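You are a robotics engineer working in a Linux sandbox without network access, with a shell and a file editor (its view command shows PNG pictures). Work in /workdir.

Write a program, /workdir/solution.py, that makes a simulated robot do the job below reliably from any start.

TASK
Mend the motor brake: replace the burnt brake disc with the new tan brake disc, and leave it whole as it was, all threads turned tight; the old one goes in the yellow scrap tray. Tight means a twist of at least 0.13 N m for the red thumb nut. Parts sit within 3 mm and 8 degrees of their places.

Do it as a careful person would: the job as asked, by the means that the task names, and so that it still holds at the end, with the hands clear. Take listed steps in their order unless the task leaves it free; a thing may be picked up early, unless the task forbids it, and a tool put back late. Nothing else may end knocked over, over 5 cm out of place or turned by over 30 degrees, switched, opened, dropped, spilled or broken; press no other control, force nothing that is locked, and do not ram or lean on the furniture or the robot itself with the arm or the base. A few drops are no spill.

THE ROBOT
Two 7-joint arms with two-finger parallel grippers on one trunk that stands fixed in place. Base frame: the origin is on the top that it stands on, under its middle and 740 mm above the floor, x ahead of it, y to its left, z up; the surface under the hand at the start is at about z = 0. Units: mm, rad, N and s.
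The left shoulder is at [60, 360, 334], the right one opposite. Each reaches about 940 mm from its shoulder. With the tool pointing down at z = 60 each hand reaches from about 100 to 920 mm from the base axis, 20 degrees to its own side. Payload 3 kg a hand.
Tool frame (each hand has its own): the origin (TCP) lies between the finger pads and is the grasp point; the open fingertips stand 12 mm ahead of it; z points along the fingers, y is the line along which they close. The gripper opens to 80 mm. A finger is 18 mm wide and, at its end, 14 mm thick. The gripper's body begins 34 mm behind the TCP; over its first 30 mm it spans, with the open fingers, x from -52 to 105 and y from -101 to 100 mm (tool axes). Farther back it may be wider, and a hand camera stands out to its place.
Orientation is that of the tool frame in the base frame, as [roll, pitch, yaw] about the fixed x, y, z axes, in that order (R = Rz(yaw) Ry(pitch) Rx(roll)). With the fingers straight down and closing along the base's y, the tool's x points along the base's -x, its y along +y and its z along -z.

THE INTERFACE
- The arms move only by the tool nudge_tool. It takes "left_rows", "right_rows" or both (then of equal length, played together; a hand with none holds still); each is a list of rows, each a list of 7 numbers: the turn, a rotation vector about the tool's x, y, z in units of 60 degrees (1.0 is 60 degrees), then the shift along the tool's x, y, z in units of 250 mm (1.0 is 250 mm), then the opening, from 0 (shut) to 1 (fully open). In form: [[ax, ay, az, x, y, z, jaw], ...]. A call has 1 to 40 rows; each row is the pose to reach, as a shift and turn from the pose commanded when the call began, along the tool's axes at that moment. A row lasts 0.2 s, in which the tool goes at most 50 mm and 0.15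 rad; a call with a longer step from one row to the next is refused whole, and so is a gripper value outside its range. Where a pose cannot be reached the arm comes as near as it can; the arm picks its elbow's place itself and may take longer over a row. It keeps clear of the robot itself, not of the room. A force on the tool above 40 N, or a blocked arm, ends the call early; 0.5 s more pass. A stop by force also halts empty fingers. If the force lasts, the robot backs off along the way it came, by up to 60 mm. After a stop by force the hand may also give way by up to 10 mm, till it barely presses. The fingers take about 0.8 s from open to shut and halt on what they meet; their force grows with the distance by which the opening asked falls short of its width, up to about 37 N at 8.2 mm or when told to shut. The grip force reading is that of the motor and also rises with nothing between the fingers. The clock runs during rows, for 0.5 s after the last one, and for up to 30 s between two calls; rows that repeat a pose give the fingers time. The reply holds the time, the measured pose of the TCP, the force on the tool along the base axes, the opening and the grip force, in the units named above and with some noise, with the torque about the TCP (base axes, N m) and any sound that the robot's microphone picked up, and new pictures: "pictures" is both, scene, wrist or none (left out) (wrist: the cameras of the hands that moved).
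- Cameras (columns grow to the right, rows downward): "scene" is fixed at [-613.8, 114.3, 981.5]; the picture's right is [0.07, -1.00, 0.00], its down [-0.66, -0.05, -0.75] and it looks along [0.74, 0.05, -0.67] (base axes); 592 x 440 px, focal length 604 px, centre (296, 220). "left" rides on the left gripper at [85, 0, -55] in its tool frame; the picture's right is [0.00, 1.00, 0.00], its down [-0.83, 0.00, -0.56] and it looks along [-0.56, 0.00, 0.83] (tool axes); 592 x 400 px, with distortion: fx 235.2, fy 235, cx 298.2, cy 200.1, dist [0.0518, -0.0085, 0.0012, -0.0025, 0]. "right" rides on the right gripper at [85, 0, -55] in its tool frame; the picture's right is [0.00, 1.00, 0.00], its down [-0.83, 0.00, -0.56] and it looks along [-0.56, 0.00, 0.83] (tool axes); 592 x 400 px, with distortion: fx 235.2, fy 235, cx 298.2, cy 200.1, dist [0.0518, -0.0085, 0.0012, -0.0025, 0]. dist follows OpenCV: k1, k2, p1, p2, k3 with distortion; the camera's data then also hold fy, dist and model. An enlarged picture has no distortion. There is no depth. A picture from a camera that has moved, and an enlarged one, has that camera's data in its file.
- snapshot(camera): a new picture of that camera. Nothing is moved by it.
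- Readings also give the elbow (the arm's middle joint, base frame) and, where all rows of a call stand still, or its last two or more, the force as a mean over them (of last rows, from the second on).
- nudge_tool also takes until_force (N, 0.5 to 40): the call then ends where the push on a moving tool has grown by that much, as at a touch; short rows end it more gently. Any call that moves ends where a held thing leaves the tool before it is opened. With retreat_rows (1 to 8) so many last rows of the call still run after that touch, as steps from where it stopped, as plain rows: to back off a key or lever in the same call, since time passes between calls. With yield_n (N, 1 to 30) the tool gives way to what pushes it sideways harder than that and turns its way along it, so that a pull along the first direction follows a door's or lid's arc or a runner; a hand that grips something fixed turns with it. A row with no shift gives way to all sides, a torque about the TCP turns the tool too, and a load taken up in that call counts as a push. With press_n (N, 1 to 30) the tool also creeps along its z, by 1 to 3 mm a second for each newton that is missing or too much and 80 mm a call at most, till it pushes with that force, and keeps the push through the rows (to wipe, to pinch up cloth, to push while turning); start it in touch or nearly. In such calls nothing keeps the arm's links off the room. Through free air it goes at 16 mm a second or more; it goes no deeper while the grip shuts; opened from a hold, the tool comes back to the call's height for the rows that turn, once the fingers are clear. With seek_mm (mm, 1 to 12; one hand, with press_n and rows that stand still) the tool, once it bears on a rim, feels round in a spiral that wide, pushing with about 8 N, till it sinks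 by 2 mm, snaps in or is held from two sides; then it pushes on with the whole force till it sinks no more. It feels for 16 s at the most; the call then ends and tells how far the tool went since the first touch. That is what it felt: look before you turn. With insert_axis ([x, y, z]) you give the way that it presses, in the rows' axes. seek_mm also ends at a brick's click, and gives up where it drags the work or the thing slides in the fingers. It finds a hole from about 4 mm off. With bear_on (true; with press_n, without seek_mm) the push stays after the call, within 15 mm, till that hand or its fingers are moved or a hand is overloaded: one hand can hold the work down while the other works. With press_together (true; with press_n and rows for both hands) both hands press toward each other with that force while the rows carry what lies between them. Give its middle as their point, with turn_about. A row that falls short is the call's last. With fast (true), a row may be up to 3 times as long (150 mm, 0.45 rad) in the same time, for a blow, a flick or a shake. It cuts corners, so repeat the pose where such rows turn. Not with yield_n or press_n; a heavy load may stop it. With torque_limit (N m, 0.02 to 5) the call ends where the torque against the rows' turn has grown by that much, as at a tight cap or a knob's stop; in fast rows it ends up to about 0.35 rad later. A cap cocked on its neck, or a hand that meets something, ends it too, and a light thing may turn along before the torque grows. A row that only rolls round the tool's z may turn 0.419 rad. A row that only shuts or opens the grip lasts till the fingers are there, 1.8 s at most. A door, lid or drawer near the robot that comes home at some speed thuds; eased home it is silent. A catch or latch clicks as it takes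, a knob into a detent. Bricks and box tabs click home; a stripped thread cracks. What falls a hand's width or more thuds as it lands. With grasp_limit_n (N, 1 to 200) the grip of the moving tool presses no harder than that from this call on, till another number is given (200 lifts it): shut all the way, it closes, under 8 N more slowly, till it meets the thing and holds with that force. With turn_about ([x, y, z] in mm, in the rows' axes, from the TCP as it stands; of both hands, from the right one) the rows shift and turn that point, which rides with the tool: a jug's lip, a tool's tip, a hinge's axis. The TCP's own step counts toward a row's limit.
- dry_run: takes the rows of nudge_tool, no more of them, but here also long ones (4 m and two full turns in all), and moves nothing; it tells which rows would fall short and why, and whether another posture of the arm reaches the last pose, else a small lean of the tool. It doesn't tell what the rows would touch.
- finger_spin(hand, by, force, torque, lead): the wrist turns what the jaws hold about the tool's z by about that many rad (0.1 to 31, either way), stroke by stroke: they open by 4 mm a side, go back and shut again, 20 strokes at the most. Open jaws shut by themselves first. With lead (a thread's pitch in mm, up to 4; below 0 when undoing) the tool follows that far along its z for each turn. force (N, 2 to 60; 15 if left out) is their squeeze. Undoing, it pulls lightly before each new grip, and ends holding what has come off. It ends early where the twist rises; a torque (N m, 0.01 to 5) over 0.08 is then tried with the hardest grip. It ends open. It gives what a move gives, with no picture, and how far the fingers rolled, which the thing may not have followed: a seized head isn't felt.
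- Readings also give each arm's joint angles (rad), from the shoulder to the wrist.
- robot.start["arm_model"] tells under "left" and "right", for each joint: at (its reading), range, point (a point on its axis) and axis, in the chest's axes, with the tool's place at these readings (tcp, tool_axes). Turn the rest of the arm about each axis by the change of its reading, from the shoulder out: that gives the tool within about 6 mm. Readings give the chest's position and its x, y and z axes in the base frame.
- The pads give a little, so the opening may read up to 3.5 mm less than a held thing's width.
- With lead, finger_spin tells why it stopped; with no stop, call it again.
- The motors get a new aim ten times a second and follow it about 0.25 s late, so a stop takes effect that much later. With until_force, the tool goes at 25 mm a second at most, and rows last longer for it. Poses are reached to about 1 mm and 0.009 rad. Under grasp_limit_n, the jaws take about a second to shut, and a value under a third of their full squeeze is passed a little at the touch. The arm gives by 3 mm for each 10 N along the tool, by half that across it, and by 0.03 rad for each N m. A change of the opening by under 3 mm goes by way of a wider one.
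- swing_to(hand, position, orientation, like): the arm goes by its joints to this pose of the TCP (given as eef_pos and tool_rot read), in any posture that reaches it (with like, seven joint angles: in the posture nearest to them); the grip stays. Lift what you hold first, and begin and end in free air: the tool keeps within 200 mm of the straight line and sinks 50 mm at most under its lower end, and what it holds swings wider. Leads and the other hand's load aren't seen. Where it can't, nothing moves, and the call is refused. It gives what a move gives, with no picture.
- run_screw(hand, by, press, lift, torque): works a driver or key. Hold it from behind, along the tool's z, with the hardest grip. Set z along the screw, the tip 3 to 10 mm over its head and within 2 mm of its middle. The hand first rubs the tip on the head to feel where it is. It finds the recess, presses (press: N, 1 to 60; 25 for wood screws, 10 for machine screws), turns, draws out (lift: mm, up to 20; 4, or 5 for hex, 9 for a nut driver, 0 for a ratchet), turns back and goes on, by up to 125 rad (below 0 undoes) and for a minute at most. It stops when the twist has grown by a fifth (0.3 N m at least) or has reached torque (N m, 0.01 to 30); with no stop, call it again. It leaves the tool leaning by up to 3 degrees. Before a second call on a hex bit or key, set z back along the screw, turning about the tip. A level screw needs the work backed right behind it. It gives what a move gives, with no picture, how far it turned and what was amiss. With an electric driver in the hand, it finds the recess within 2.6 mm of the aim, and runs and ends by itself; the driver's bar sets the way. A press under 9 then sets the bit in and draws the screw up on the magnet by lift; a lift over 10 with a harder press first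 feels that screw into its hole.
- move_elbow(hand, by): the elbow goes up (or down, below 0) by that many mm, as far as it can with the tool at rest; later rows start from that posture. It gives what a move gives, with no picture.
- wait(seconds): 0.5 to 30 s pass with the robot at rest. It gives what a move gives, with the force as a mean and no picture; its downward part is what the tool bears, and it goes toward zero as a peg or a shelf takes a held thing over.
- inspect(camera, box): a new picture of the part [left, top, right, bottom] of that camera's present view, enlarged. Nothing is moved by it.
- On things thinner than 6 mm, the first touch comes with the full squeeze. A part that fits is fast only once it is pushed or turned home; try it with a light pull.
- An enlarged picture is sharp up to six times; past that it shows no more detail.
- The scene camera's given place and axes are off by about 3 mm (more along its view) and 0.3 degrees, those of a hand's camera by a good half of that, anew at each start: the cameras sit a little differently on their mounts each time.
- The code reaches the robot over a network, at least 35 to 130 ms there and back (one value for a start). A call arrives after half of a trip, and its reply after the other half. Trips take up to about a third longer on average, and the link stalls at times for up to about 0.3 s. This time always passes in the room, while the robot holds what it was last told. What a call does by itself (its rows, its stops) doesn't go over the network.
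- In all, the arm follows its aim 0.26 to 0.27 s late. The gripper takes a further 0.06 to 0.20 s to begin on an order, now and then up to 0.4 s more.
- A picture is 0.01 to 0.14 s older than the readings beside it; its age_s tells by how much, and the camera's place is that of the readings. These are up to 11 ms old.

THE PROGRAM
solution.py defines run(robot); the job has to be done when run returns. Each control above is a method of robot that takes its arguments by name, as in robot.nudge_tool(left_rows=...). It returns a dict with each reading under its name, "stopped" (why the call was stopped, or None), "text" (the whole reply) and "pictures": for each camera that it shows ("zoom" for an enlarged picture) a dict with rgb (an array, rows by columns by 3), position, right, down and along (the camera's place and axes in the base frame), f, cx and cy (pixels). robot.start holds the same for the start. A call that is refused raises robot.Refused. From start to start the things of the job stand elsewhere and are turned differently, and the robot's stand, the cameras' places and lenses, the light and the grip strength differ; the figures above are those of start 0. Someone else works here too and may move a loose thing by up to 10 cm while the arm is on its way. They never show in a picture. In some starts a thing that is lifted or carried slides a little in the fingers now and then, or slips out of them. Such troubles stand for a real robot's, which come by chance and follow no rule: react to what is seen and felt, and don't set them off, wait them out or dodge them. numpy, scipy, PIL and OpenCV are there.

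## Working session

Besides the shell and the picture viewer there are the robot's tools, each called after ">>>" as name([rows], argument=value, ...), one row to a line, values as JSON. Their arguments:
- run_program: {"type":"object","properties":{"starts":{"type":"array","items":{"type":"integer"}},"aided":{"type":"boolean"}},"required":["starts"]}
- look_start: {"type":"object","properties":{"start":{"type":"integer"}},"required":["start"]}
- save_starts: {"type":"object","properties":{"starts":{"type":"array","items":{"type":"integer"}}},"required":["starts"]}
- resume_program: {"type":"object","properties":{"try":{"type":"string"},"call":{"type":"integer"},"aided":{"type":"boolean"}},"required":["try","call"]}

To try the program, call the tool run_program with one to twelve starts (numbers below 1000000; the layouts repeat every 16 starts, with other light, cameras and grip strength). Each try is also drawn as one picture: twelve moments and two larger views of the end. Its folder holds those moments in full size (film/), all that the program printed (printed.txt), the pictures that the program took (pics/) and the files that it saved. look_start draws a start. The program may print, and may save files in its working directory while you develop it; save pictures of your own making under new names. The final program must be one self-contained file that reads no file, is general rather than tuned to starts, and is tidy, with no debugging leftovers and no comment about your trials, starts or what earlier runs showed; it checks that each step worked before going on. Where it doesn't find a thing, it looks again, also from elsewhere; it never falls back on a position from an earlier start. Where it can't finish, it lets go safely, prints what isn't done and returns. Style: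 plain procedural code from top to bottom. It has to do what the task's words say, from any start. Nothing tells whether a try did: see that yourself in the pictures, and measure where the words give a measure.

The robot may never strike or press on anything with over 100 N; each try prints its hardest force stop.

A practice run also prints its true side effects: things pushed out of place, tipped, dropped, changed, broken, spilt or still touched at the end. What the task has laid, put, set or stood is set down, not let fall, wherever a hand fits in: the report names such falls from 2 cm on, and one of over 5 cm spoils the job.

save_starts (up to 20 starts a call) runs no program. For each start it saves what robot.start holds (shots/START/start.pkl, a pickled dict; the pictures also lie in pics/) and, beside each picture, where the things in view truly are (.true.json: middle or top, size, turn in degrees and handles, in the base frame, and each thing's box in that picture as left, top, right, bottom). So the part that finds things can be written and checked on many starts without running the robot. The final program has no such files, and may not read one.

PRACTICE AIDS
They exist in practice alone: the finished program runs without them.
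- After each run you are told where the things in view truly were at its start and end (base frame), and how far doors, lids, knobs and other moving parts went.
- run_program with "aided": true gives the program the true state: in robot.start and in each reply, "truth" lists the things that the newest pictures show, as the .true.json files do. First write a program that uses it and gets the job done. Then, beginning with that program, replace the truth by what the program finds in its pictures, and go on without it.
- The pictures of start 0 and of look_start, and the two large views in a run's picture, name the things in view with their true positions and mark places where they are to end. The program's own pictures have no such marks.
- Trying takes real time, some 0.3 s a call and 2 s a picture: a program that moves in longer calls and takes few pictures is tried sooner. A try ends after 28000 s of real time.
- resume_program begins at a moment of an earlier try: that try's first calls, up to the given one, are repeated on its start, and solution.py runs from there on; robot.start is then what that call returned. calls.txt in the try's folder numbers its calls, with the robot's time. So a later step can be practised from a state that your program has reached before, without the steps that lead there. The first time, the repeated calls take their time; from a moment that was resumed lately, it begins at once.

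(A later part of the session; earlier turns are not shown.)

```bash
cd /workdir && ls dev runs | head -80 && wc -l dev/main.py && cat runs/019_start0/log.txt | head -60
```

```text
dev:
build.py
fit0.py
lib0.py
main.py
mont.py
p1.py
p2.py
p3.py
pk.py
tail.py

runs:
002_start0
003_start0
004_start0
005_start0
006_start0
007_start0
008_start0
009_start0
010_start1
010_start12
010_start13
010_start14
010_start4
010_start5
011_start0
012_start0
013_start0
014_start0
015_start0
016_start1
016_start10
016_start11
016_start12
016_start13
016_start14
016_start15
016_start2
016_start3
016_start4
016_start5
016_start7
017_start15
018_start4
019_start0
019_start6
019_start8
019_start9
959 dev/main.py
   0    0.0 ===== 0 look the bench over real 0 wall 1000000000
   4    8.0 approach (array([327.24, -91.95, 426.61,   0.8 ,   0.6 ]), 'elbow', [77.5, -331.4, 658.7], 'q', array([ 0.6, -0.2,  0.2,  2. ,  0. ,  1.9, -0. ]))
   7   11.0 approach (array([409.9 , 105.19, 406.61,   0.7 ,   0.6 ]), 'elbow', [226.3, -187.3, 559.6], 'q', array([0.7, 0.6, 0.2, 1.1, 0. , 2.1, 0.3]))
  10   13.3 approach (array([264.17, 116.44, 426.61,   1.2 ,   0.6 ]), 'elbow', [149.0, -208.0, 612.3], 'q', array([ 0.9,  0.3,  0.4,  1.4, -0.1,  2.1,  0. ]))
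  12   13.3  dry  row 5, 6, 7 (row 5: the arm would meet the other arm; short by 5.0 mm and 0.0 rad; no clear
  12   13.3 !! look the bench over: the hand cannot get there
  18   23.2 approach (array([327.24, -91.95, 426.61,   0.8 ,   0.6 ]), 'elbow', [77.2, -332.9, 658.3], 'q', array([ 0.6, -0.2,  0.2,  2. ,  0. ,  1.9, -0. ]))
  21   26.2 approach (array([409.9 , 105.19, 406.61,   0.7 ,   0.6 ]), 'elbow', [226.2, -193.4, 561.6], 'q', array([0.7, 0.6, 0.3, 1.1, 0. , 2.1, 0.3]))
  24   28.5 approach (array([264.17, 116.44, 426.61,   1.2 ,   0.6 ]), 'elbow', [150.9, -211.7, 609.6], 'q', array([ 0.8,  0.3,  0.4,  1.4, -0.1,  2.1,  0.1]))
  26   28.5  dry  row 5, 6, 7 (row 5: the arm would meet the other arm; short by 4.0 mm and 0.0 rad; no clear
  26   28.5 !! look the bench over: the hand cannot get there
  32   38.5 approach (array([327.24, -91.95, 426.61,   0.8 ,   0.6 ]), 'elbow', [78.5, -327.1, 658.3], 'q', array([ 0.6, -0.2,  0.2,  2. ,  0. ,  1.9, -0. ]))
  35   41.4 approach (array([409.9 , 105.19, 406.61,   0.7 ,   0.6 ]), 'elbow', [225.0, -186.2, 559.7], 'q', array([0.7, 0.6, 0.3, 1.1, 0. , 2.1, 0.3]))
  38   43.8 approach (array([264.17, 116.44, 426.61,   1.2 ,   0.6 ]), 'elbow', [147.8, -211.3, 609.5], 'q', array([ 0.8,  0.3,  0.4,  1.4, -0.1,  2.1,  0. ]))
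  40   43.8  dry  row 5, 6, 7 (row 5: the arm would meet the other arm; short by 5.0 mm and 0.0 rad; no clear
  40   43.8 !! look the bench over: the hand cannot get there
  46   53.4 approach (array([327.24, -91.95, 426.61,   0.8 ,   0.6 ]), 'elbow', [66.9, -325.6, 660.0], 'q', array([ 0.4, -0.2,  0.4,  2. ,  0. ,  1.9, -0.1]))
  49   56.4 approach (array([409.9 , 105.19, 406.61,   0.7 ,   0.6 ]), 'elbow', [234.9, -197.3, 555.1], 'q', array([ 0.6,  0.6,  0.4,  1.1, -0. ,  2.1,  0.3]))
  52   58.8 approach (array([264.17, 116.44, 426.61,   1.2 ,   0.6 ]), 'elbow', [162.4, -212.2, 609.8], 'q', array([ 0.7,  0.3,  0.6,  1.4, -0.1,  2.1,  0.1]))
  54   58.8  dry  row 5, 6, 7 (row 5: the arm would meet the other arm; short by 5.0 mm and 0.0 rad; no clear
  54   58.8 !! look the bench over: the hand cannot get there
  60   70.3 approach (array([327.24, -91.95, 426.61,   0.8 ,   0.6 ]), 'elbow', [73.6, -328.7, 657.5], 'q', array([ 0.5, -0.2,  0.3,  2. ,  0. ,  1.9, -0.1]))
  63   73.2 approach (array([409.9 , 105.19, 406.61,   0.7 ,   0.6 ]), 'elbow', [231.3, -194.0, 557.0], 'q', array([ 0.7,  0.6,  0.4,  1.1, -0. ,  2.1,  0.3]))
  66   75.6 approach (array([264.17, 116.44, 426.61,   1.2 ,   0.6 ]), 'elbow', [157.5, -214.7, 611.8], 'q', array([ 0.8,  0.3,  0.5,  1.4, -0.1,  2.1,  0.1]))
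  68   75.6  dry  row 4, 5, 6 (row 4: the arm would meet the other arm; short by 5.0 mm and 0.0 rad; no clear
  68   75.6 !! look the bench over: the hand cannot get there
  70   77.6 !! Not done: look the bench over
  72   79.3 ===== end real 73 wall 281
```

```bash
cd /workdir && sed -n 1,420p dev/main.py
```

```text
"""Mend the motor brake with the right arm and its hand camera.

Lengths are in mm and angles in rad. A hand pose is [x, y, z, yaw, lean]: yaw is
the way the hand camera faces, lean tips the hand away from the camera's side.
A part's place is [x, y, z, yaw], taken at the middle of its underside.
"""
import cv2
import numpy as np
from scipy.optimize import least_squares
from scipy.spatial.transform import Rotation

UP = np.array([0.0, 0.0, 1.0])
THIRD = 2 * np.pi / 3
STUD_RADIUS = 49.0
NUTS = ["nut 1", "nut 2", "nut 3"]
STROKE = 1.66  # the widest turn of a nut that keeps the fingers off the plate's boss
TWIST = 0.22  # N m, for the nuts
LEANS = (0, 0.12, -0.12, 0.24, -0.24, 0.36, -0.36, 0.5, -0.5)
CELL = 3.0
GRID = np.stack(np.meshgrid(np.arange(-200, 900, CELL), np.arange(-550, 700, CELL), indexing="ij"), -1)
# Where the hand camera looks straight down on the bench: x, y, z and yaw.
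LOOKOUTS = [(300, -120, 520, 0.8), (380, 80, 500, 0.7), (250, 80, 520, 1.2), (170, 160, 500, 1.35)]

now = {}  # the newest readings
world = {}  # what has been measured so far
solids = {}  # what the hand has to keep clear of, by name
places = {}  # where each loose part was last seen or put
seats = {}  # where each part belongs
held = {}  # the part in the hand, and its pose in the tool frame


# ---------------------------------------------------------------- geometry

def wrap(angle, period=2 * np.pi):
    return (angle + period / 2) % period - period / 2


def turn(axis, angle):
    return Rotation.from_euler(axis, angle).as_matrix()


def heading(angle):
    return np.array([np.cos(angle), np.sin(angle), 0.0])


def tool_axes(yaw, lean):
    return turn("z", yaw) @ np.diag([-1.0, 1.0, -1.0]) @ turn("y", lean)


def ring(radius, low, high, shade, at=(0, 0, 0)):
    """The outline of a round step: points, outward normals, its two heights, its inner shade."""
    normals = np.array([heading(a) for a in np.arange(64) * np.pi / 32])
    return radius * normals + at, normals, low, high, shade


def triangle(inradius, low, high, shade):
    sides = [turn("z", THIRD * (k + 0.5)) for k in range(3)]
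    points = np.array([side @ [inradius, t, 0] for side in sides for t in np.linspace(-42, 42, 28)])
    return points, np.repeat([side[:, 0] for side in sides], 28, axis=0), low, high, shade


# seat: its underside when fitted; grip: the TCP over its underside; width: where it is gripped;
# play: how far it may sit off its seat; period: its symmetry, if its turn matters.
PARTS = {
    "cover": dict(radius=68, height=79, seat=72, grip=72, width=34, opening=60, period=None,
                  outline=[ring(67.5, 0, 59, "warm"), ring(17.5, 59, 79, "dark")]),
    "wheel": dict(radius=24, height=17, seat=108, grip=16.5, width=21, opening=36, period=None,
                  outline=[ring(23.85, 0, 1.8, "warm"), ring(10.85, 1.8, 16.1, "light")]),
    "nut": dict(radius=10, height=14, seat=91, grip=14.5, width=19, opening=27, period=None,
                outline=[ring(9.75, 2.3, 12.3, "red")]),
    "plate": dict(radius=58, height=17, seat=86, grip=19.5, width=46, opening=56, period=THIRD,
                  outline=[triangle(33.5, 0, 4.6, "warm")]),
    "disc": dict(radius=28, height=19, seat=78, grip=22, width=25, opening=38, period=np.pi / 2,
                 outline=[ring(27.95, 0, 7.6, "warm"), ring(13, 18.6, 18.6, "cool")]),
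}


def kind_of(name):
    return name.split()[0]


# ---------------------------------------------------------------- pictures

def camera_frame(picture):
    """The camera's place and axes, with the measured error of its mount taken out."""
    axes = np.column_stack([picture["right"], picture["down"], picture["along"]])
    fix = world["mount"]
    return picture["position"] + axes @ fix[:3], axes @ Rotation.from_rotvec(fix[3:]).as_matrix()


def project(picture, points):
    eye, axes = camera_frame(picture)
    d = (points - eye) @ axes
    x, y = np.moveaxis(d[..., :2] / np.maximum(d[..., 2:], 1.0), -1, 0).clip(-2, 2)
    if "dist" in picture:
        k1, k2, p1, p2, k3 = picture["dist"]
        r2 = x * x + y * y
        gain = 1 + r2 * (k1 + r2 * (k2 + r2 * k3))
        x, y = x * gain + 2 * p1 * x * y + p2 * (r2 + 2 * x * x), y * gain + p1 * (r2 + 2 * y * y) + 2 * p2 * x * y
    return np.stack([picture["f"] * x + picture["cx"], picture.get("fy", picture["f"]) * y + picture["cy"]], -1)


def shade_of(picture, shade):
    """One number for each pixel that grows with the named shade."""
    if shade not in picture:
        r, g, b = cv2.GaussianBlur(picture["rgb"].astype(np.float32), (0, 0), 0.8).transpose(2, 0, 1)
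        warm, light = (r - b) / (r + b + 30), np.log(r + g + b + 60) / 3
        picture.update(warm=warm, cool=-warm, light=light, dark=-light, red=(r - g) / (r + g + 30))
    return picture[shade]


def sample(picture, shade, pixels):
    pixels = pixels.astype(np.float32)
    return cv2.remap(shade_of(picture, shade), pixels[..., 0], pixels[..., 1], cv2.INTER_LINEAR, borderValue=np.nan)


def plan_view(picture, z):
    """What the picture shows on the level z, as maps over GRID."""
    pixels = project(picture, np.dstack([GRID, np.full(GRID.shape[:2], z)]))
    warm, red, light = (sample(picture, shade, pixels) for shade in ("warm", "red", "light"))
    blue = np.percentile(picture["warm"], 15)
    bench = warm < 0.5 * blue
    other = np.isfinite(warm) & ~bench
    return dict(bench=bench, other=other, light=np.nan_to_num(light), red=red > 0.22,
                warm=(warm > 0.08) & (red < 0.22), grey=other & (warm < 0.08))


def around(layer, inner, outer):
    """The mean of a map over a ring about each cell."""
    steps = np.arange(-int(outer / CELL), int(outer / CELL) + 1) * CELL
    distance = np.hypot(*np.meshgrid(steps, steps))
    kernel = ((distance >= inner) & (distance <= outer)).astype(np.float32)
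    return cv2.filter2D(layer.astype(np.float32), -1, kernel / kernel.sum(), borderType=cv2.BORDER_CONSTANT)


def likeness(kind, picture):
    """A map of how well a thing of this kind on the bench, or the fitted cover, explains the picture."""
    if kind in ("cover", "brake"):
        v = plan_view(picture, 59 + (PARTS["cover"]["seat"] if kind == "brake" else 0))
        knob = np.clip(10 * (around(v["light"], 32, 60) - around(v["light"], 0, 14)), 0, 1)
        return around(v["other"], 30, 62) ** 4 * knob * np.clip(2.2 * around(v["bench"], 73, 84), 0, 1)
    if kind == "tray":
        v = plan_view(picture, 25)
        return around(v["warm"], 0, 62) - around(v["warm"], 95, 110)
    v = plan_view(picture, 2 if kind == "wheel" else 7)
    if kind == "nut":
        return (around(v["red"], 0, 8) - around(v["red"], 16, 22)) * np.clip(3 * around(v["bench"], 18, 30), 0, 1)
    if kind == "wheel":
        return around(v["grey"], 0, 21) ** 2 * np.clip(1.3 * around(v["bench"], 30, 38), 0, 1)
    if kind == "plate":
        return around(v["warm"], 18, 32) * np.clip(4 * around(v["warm"], 36, 48), 0, 1) - around(v["warm"], 64, 74)
    return (around(v["warm"], 16, 26) - 0.5 * around(v["warm"], 0, 8) - 2 * around(v["warm"], 33, 42)) \
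        * np.clip(3 * around(v["bench"], 33, 42), 0, 1)


def spot(kind, pictures, taken=()):
    """Roughly where such a thing stands, away from the taken points; None if it does not show."""
    score = np.max([likeness(kind, picture) for picture in pictures], axis=0)
    cells = np.dstack([GRID, np.zeros(score.shape)])
    for name in {"mast", "leaflet", "tray"} & set(solids) - {kind}:
        score[gap(cells, solids[name]) < (30 if name == "mast" else -5)] = 0
    score[GRID[..., 0] < -60] = 0
    for point in taken:
        score[np.linalg.norm(GRID - point[:2], axis=-1) < 16] = 0
    score = cv2.GaussianBlur(score, (0, 0), 1.0)
    best = np.unravel_index(score.argmax(), score.shape)
    if score[best] < 0.45:
        return None
    peak = (score > 0.9 * score[best]) & (np.linalg.norm(GRID - GRID[best], axis=-1) < 25)
    return GRID[peak].mean(axis=0)


def map_bench(pictures):
    """Note where the bench is bare, and where the leaflet stands on it."""
    views = [plan_view(picture, 0) for picture in pictures]
    bare = np.any([v["bench"] for v in views], axis=0)
    covered = np.any([v["other"] for v in views], axis=0) & ~bare
    _, labels, stats, _ = cv2.connectedComponentsWithStats(
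        cv2.morphologyEx(bare.astype(np.uint8), cv2.MORPH_OPEN, np.ones((3, 3))))
    bare = labels == 1 + stats[1:, cv2.CC_STAT_AREA].argmax()
    world["room"] = CELL * cv2.distanceTransform(bare.astype(np.uint8), cv2.DIST_L2, 5)
    top = cv2.fillConvexPoly(np.zeros(bare.shape, np.uint8), cv2.convexHull(cv2.findNonZero(bare.astype(np.uint8))), 1)
    world["edge"] = CELL * cv2.distanceTransform(top, cv2.DIST_L2, 5)
    best, middle = 1.2, (np.array(bare.shape) - 1) / 2
    cells = np.stack(np.meshgrid(np.arange(520), np.arange(520), indexing="ij"), -1) - 260.0
    for yaw in np.radians(np.arange(-100, 101, 2)):
        at = (cells @ turn("z", yaw)[:2, :2].T + middle).astype(np.float32)
        free, full = (cv2.remap(m.astype(np.float32), at[..., 1], at[..., 0], cv2.INTER_LINEAR) for m in (bare, covered))
        score = (patch(free, -110, 0, 20, 400) + patch(free, -80, 224, 30, 20) / 2 + patch(free, -80, -224, 30, 20) / 2
                 + patch(full, -85, 0, 20, 410) - 1 - 4 * patch(free, 0, 0, 185, 410))
        if score.max() > best:
            best, index = score.max(), np.unravel_index(score.argmax(), score.shape)
            solids["leaflet"] = solid(GRID[0, 0] + CELL * at[index], 6, 275, yaw, (100, 215), slope=1.45)


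def patch(layer, x, y, length, width):
    """The mean of a map over a rectangle whose middle lies at x, y from each cell."""
    mean = cv2.blur(layer, (int(width / CELL) | 1, int(length / CELL) | 1))
    return np.roll(mean, (-round(x / CELL), -round(y / CELL)), axis=(0, 1))


def solid(at, radius, height, yaw=0.0, half=(0, 0), slope=None):
    """An upright block with rounded sides; with a slope, it rises from its -x side."""
    return np.array(at[:2], float), radius, height, turn("z", yaw)[:2, :2], np.array(half, float), slope


def silhouette(curve, origin, axes, eye):
    """The points of a curve that show as its edge from the eye, with their outward normals."""
    points, normals, low, high, _ = curve
    facing = np.sum((axes.T @ (eye - origin) - points) * normals, axis=1) > 0
    return origin + (points + np.outer(np.where(facing, low, high), UP)) @ axes.T, normals @ axes.T


def behind_fingers(picture, points):
    position, axes = picture["tool"]
    rays = points[:, None] + np.linspace(0, 0.9, 40)[:, None] * (camera_frame(picture)[0] - points)[:, None]
    x, y, z = np.moveaxis((rays - position) @ axes, -1, 0)
    y = np.abs(y) - picture["opening"] / 2
    return np.any((np.abs(x) < 11) & (y > -1) & (y < 17 + np.clip(-z - 8, 0, 24) / 2) & (z < 13), axis=1)


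def find_edges(picture, curve, origin, axes, reach):
    """Search across a curve for the sharpest fall of its shade: where, which way, how large, whether found."""
    points, normals = silhouette(curve, origin, axes, camera_frame(picture)[0])
    pixels = project(picture, points)
    across = (project(picture, points + 0.1 * np.cross(axes[:, 2], normals)) - pixels)[:, ::-1] * [1, -1]
    across *= np.sign(np.sum((project(picture, points + 0.1 * normals) - pixels) * across, axis=1))[:, None]
    across /= np.linalg.norm(across, axis=1)[:, None] + 1e-9
    scale = picture["f"] / np.mean((points - picture["position"]) @ picture["along"])
    steps = np.linspace(-1, 1, 61) * max(reach * scale, 3.5)
    values = sample(picture, curve[4], pixels[:, None] + steps[:, None] * across[:, None])
    fall = (values[:, :-2] - values[:, 2:]) / (steps[2] - steps[0])
    shown = np.isfinite(fall).all(axis=1) & ~behind_fingers(picture, points)
    fall = np.nan_to_num(fall)
    best, steepest = fall.argmax(axis=1), fall.max(axis=1)
    steps = steps[1:-1]
    weight = np.clip(fall - 0.6 * steepest[:, None], 0, None) * (np.abs(steps - steps[best, None]) < 2.5)
    offset = weight @ steps / (weight.sum(axis=1) + 1e-9)
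    found = shown & (steepest > 0.006) & (best > 0) & (best < len(steps) - 1)
    return pixels + offset[:, None] * across, across / scale, shown, found


def fit_outline(pictures, outline, origin, axes, spread, reach, basis=np.eye(3)):
    """Fit a pose to the edges in the pictures; return it and the share of the outline that agrees.

    spread is the expected error of the shift and the turn along the basis (0 holds one fixed).
    With six numbers more, the error of the camera's mount is fitted as well.
    """
    spread = np.array(spread, float)
    free = np.flatnonzero(spread)
    views = [(picture, curve) for picture in pictures for curve in outline]

    def pose(x):
        full = np.zeros(len(spread))
        full[free] = x * spread[free]
        if len(full) > 6:
            world["mount"] = full[6:]
        return origin + basis @ full[:3], Rotation.from_rotvec(basis @ full[3:6]).as_matrix() @ axes

    def misses(x):
        at, out = pose(x), []
        for (picture, curve), (pixels, across, _, found) in zip(views, edges):
            points = silhouette(curve, *at, camera_frame(picture)[0])[0]
            out.append(np.sum((project(picture, points) - pixels) * across, axis=1)[found])
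        return np.concatenate(out)

    def cost(x):
        miss = misses(x) / (0.15 * max(span, 1))
        return np.concatenate([0.5 * np.sign(miss) * np.sqrt(np.log1p(miss ** 2)), x])

    x = np.zeros(len(free))
    for span in (reach, reach, reach / 2, reach / 4 + 0.3, 0.9, 0.9):
        edges = [find_edges(*view, *pose(x), span) for view in views]
        x = least_squares(cost, x, max_nfev=10).x
    slack = max(0.45, 0.8 * np.linalg.norm(edges[0][1][0]))
    share = np.sum(np.abs(misses(x)) < slack) / max(sum(edge[2].sum() for edge in edges), 30)
    return (*pose(x), share)


def level_view(picture, shade, origin, axes, radius):
    """A round patch of a part's plane as seen from above, with each pixel's place as a complex number."""
    steps = np.linspace(-radius, radius, 141)
    x, y = np.meshgrid(steps, steps, indexing="ij")
    values = sample(picture, shade, project(picture, origin + np.dstack([x, y, 0 * x]) @ axes.T))
    return np.nan_to_num(values, nan=float(np.median(picture[shade]))), x + 1j * y


def square_turn(pictures, origin, axes):
    """The turn of the square hole in a disc's hub, from the directions of the edges round it."""
    total = 0
    for picture in pictures:
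        values, at = level_view(picture, "light", origin + 18 * axes[:, 2], axes, 12)
        dx, dy = np.gradient(cv2.GaussianBlur(values, (0, 0), 1.2))
        slope = (dx + 1j * dy)[(np.abs(at) > 6) & (np.abs(at) < 11)]
        total += np.sum(np.abs(slope) * np.exp(4j * np.angle(slope)))
    return np.angle(total) / 4


def plate_turn(picture, place):
    """The turn of the plate's corners, roughly."""
    values, at = level_view(picture, "warm", place[:3] + 4 * UP, np.eye(3), 58)
    return np.angle(np.sum((values * np.exp(3j * np.angle(at)))[(np.abs(at) > 36) & (np.abs(at) < 58)])) / 3


# ---------------------------------------------------------------- keeping clear

def gap(points, block):
    """How far points lie outside a solid."""
    at, radius, height, axes, half, slope = block
    local = (points[..., :2] - at) @ axes
    aside = np.linalg.norm(np.maximum(np.abs(local) - half, 0), axis=-1) - radius
    above = points[..., 2] - height
    if slope:
        above = np.maximum(above, (points[..., 2] - slope * (local[..., 0] + half[0])) / np.hypot(1, slope))
    return np.maximum(aside, above)


def lattice(xs, ys, zs):
    return np.stack(np.meshgrid(xs, ys, zs), -1).reshape(-1, 3)


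def hand_points(opening):
    """Points on the fingers, the gripper's body, its camera and the wrist, in the tool frame."""
    sides = np.array([[-1], [1]])
    body, camera = np.linspace(-101, 101, 21), np.linspace(-13, 13, 4)
    return np.concatenate([
        lattice([-9, 9], sides * (opening / 2 + np.array([0, 15])), [12, -8]),
        lattice([-10, 10], sides * (opening / 2 + 28), [-24]),
        lattice([-20, -10, 0, 10, 20], body, [-35]),
        lattice([-23, 23], body, [-47, -60, -80, -110]),
        lattice([-27, 27], body[6:15], [-47, -58]),
        lattice([-31, 31], body[6:15], [-70, -95]),
        lattice([-53, -42, -32], np.linspace(-17, 17, 5), [-45, -58, -70, -84]),
        *[lattice([x], camera, [z]) for x, z in ((75, -62), (85, -56), (95, -50), (102, -59), (108, -68))],
        lattice([40, 50, 60, 70], [0], [-75]),
        [70 * heading(a) - 150 * UP for a in np.arange(12) * np.pi / 6],
    ])


def clearance(poses, opening, skip=()):
    """The least gap between the hand at these poses, with what it holds, and the things round it."""
    blocks = [block for name, block in solids.items() if name not in skip]
    blocks += [solid(place, PARTS[kind_of(name)]["radius"], place[2] + PARTS[kind_of(name)]["height"])
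               for name, place in places.items() if name not in skip]
    body, points = hand_points(opening), []
    for pose in poses:
        axes = tool_axes(*pose[3:])
        points.append(pose[:3] + body @ axes.T)
        points.append(points[-1][-12:] - 90 * heading(bearing(pose)))
        if held:
            radius = PARTS[kind_of(held["name"])]["radius"]
            steps = np.linspace(-radius, radius, 2 * (radius // 10) + 3)
            underside = lattice(steps, steps, [0])
            underside *= np.minimum(1, radius / (np.linalg.norm(underside, axis=1, keepdims=True) + 1e-9))
            points.append(pose[:3] + (held["at"] + underside @ held["axes"].T) @ axes.T)
    points = np.concatenate(points)
    return min(gap(points, block).min() for block in blocks)


def bearing(point):
    return np.arctan2(*(point[:2] - world["shoulder"])[::-1])


def in_reach(pose):
    """Whether the arm takes this pose without folding up, stretching out or running out of roll."""
    wrist = pose[:3] - 207 * tool_axes(*pose[3:])[:, 2]
    return 335 < np.linalg.norm(wrist[:2] - world["shoulder"]) < 790 and -1.8 < pose[3] - bearing(pose) < 3.4


# ---------------------------------------------------------------- moving

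def note(reply):
    now.update(reply)
    return reply


def tool():
    return np.array(now["right_eef_pos"], float), Rotation.from_euler("xyz", now["right_tool_rot"]).as_matrix()


def hand():
    position, axes = tool()
    middle = bearing(position) + 0.8
    yaw = middle + wrap(np.arctan2(-axes[0, 1], axes[1, 1]) - middle)
    return np.array([*position, yaw, np.arctan2(axes[2, 0], -axes[2, 2])])


def raised(pose, by):
    return pose + [0, 0, by, 0, 0]


def path(start, goals, step):
    poses = []
    for goal in goals:
        count = int(max(np.linalg.norm((goal - start)[:3]) / step, np.linalg.norm((goal - start)[3:]) / 0.13)) + 1
        poses += [start + (goal - start) * k / count for k in range(1, count + 1)]
        start = goal
    return poses


def rows_for(poses):
    position, axes = tool()
    return [[*Rotation.from_matrix(axes.T @ tool_axes(*pose[3:])).as_rotvec() * 3 / np.pi,
             *axes.T @ (pose[:3] - position) / 250, world["opening"] / 80] for pose in poses]


def play(robot, rows, **options):
    """Play rows and tell whether they ran through; a part that has left the fingers is a trouble."""
    stopped = note(robot.nudge_tool(right_rows=rows, **options))["stopped"]
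    if held and now["right_grip_width"] < PARTS[kind_of(held["name"])]["width"] - 6:
        position, axes = tool()
        name = held["name"]
        places[name] = np.array([*(position + axes @ held["at"])[:2], 0, 0])
        held.clear()
        raise RuntimeError(f"the {name} slipped out of the fingers")
    return not stopped


def move(robot, *goals, step=30, **options):
    poses = path(hand(), goals, step)
```

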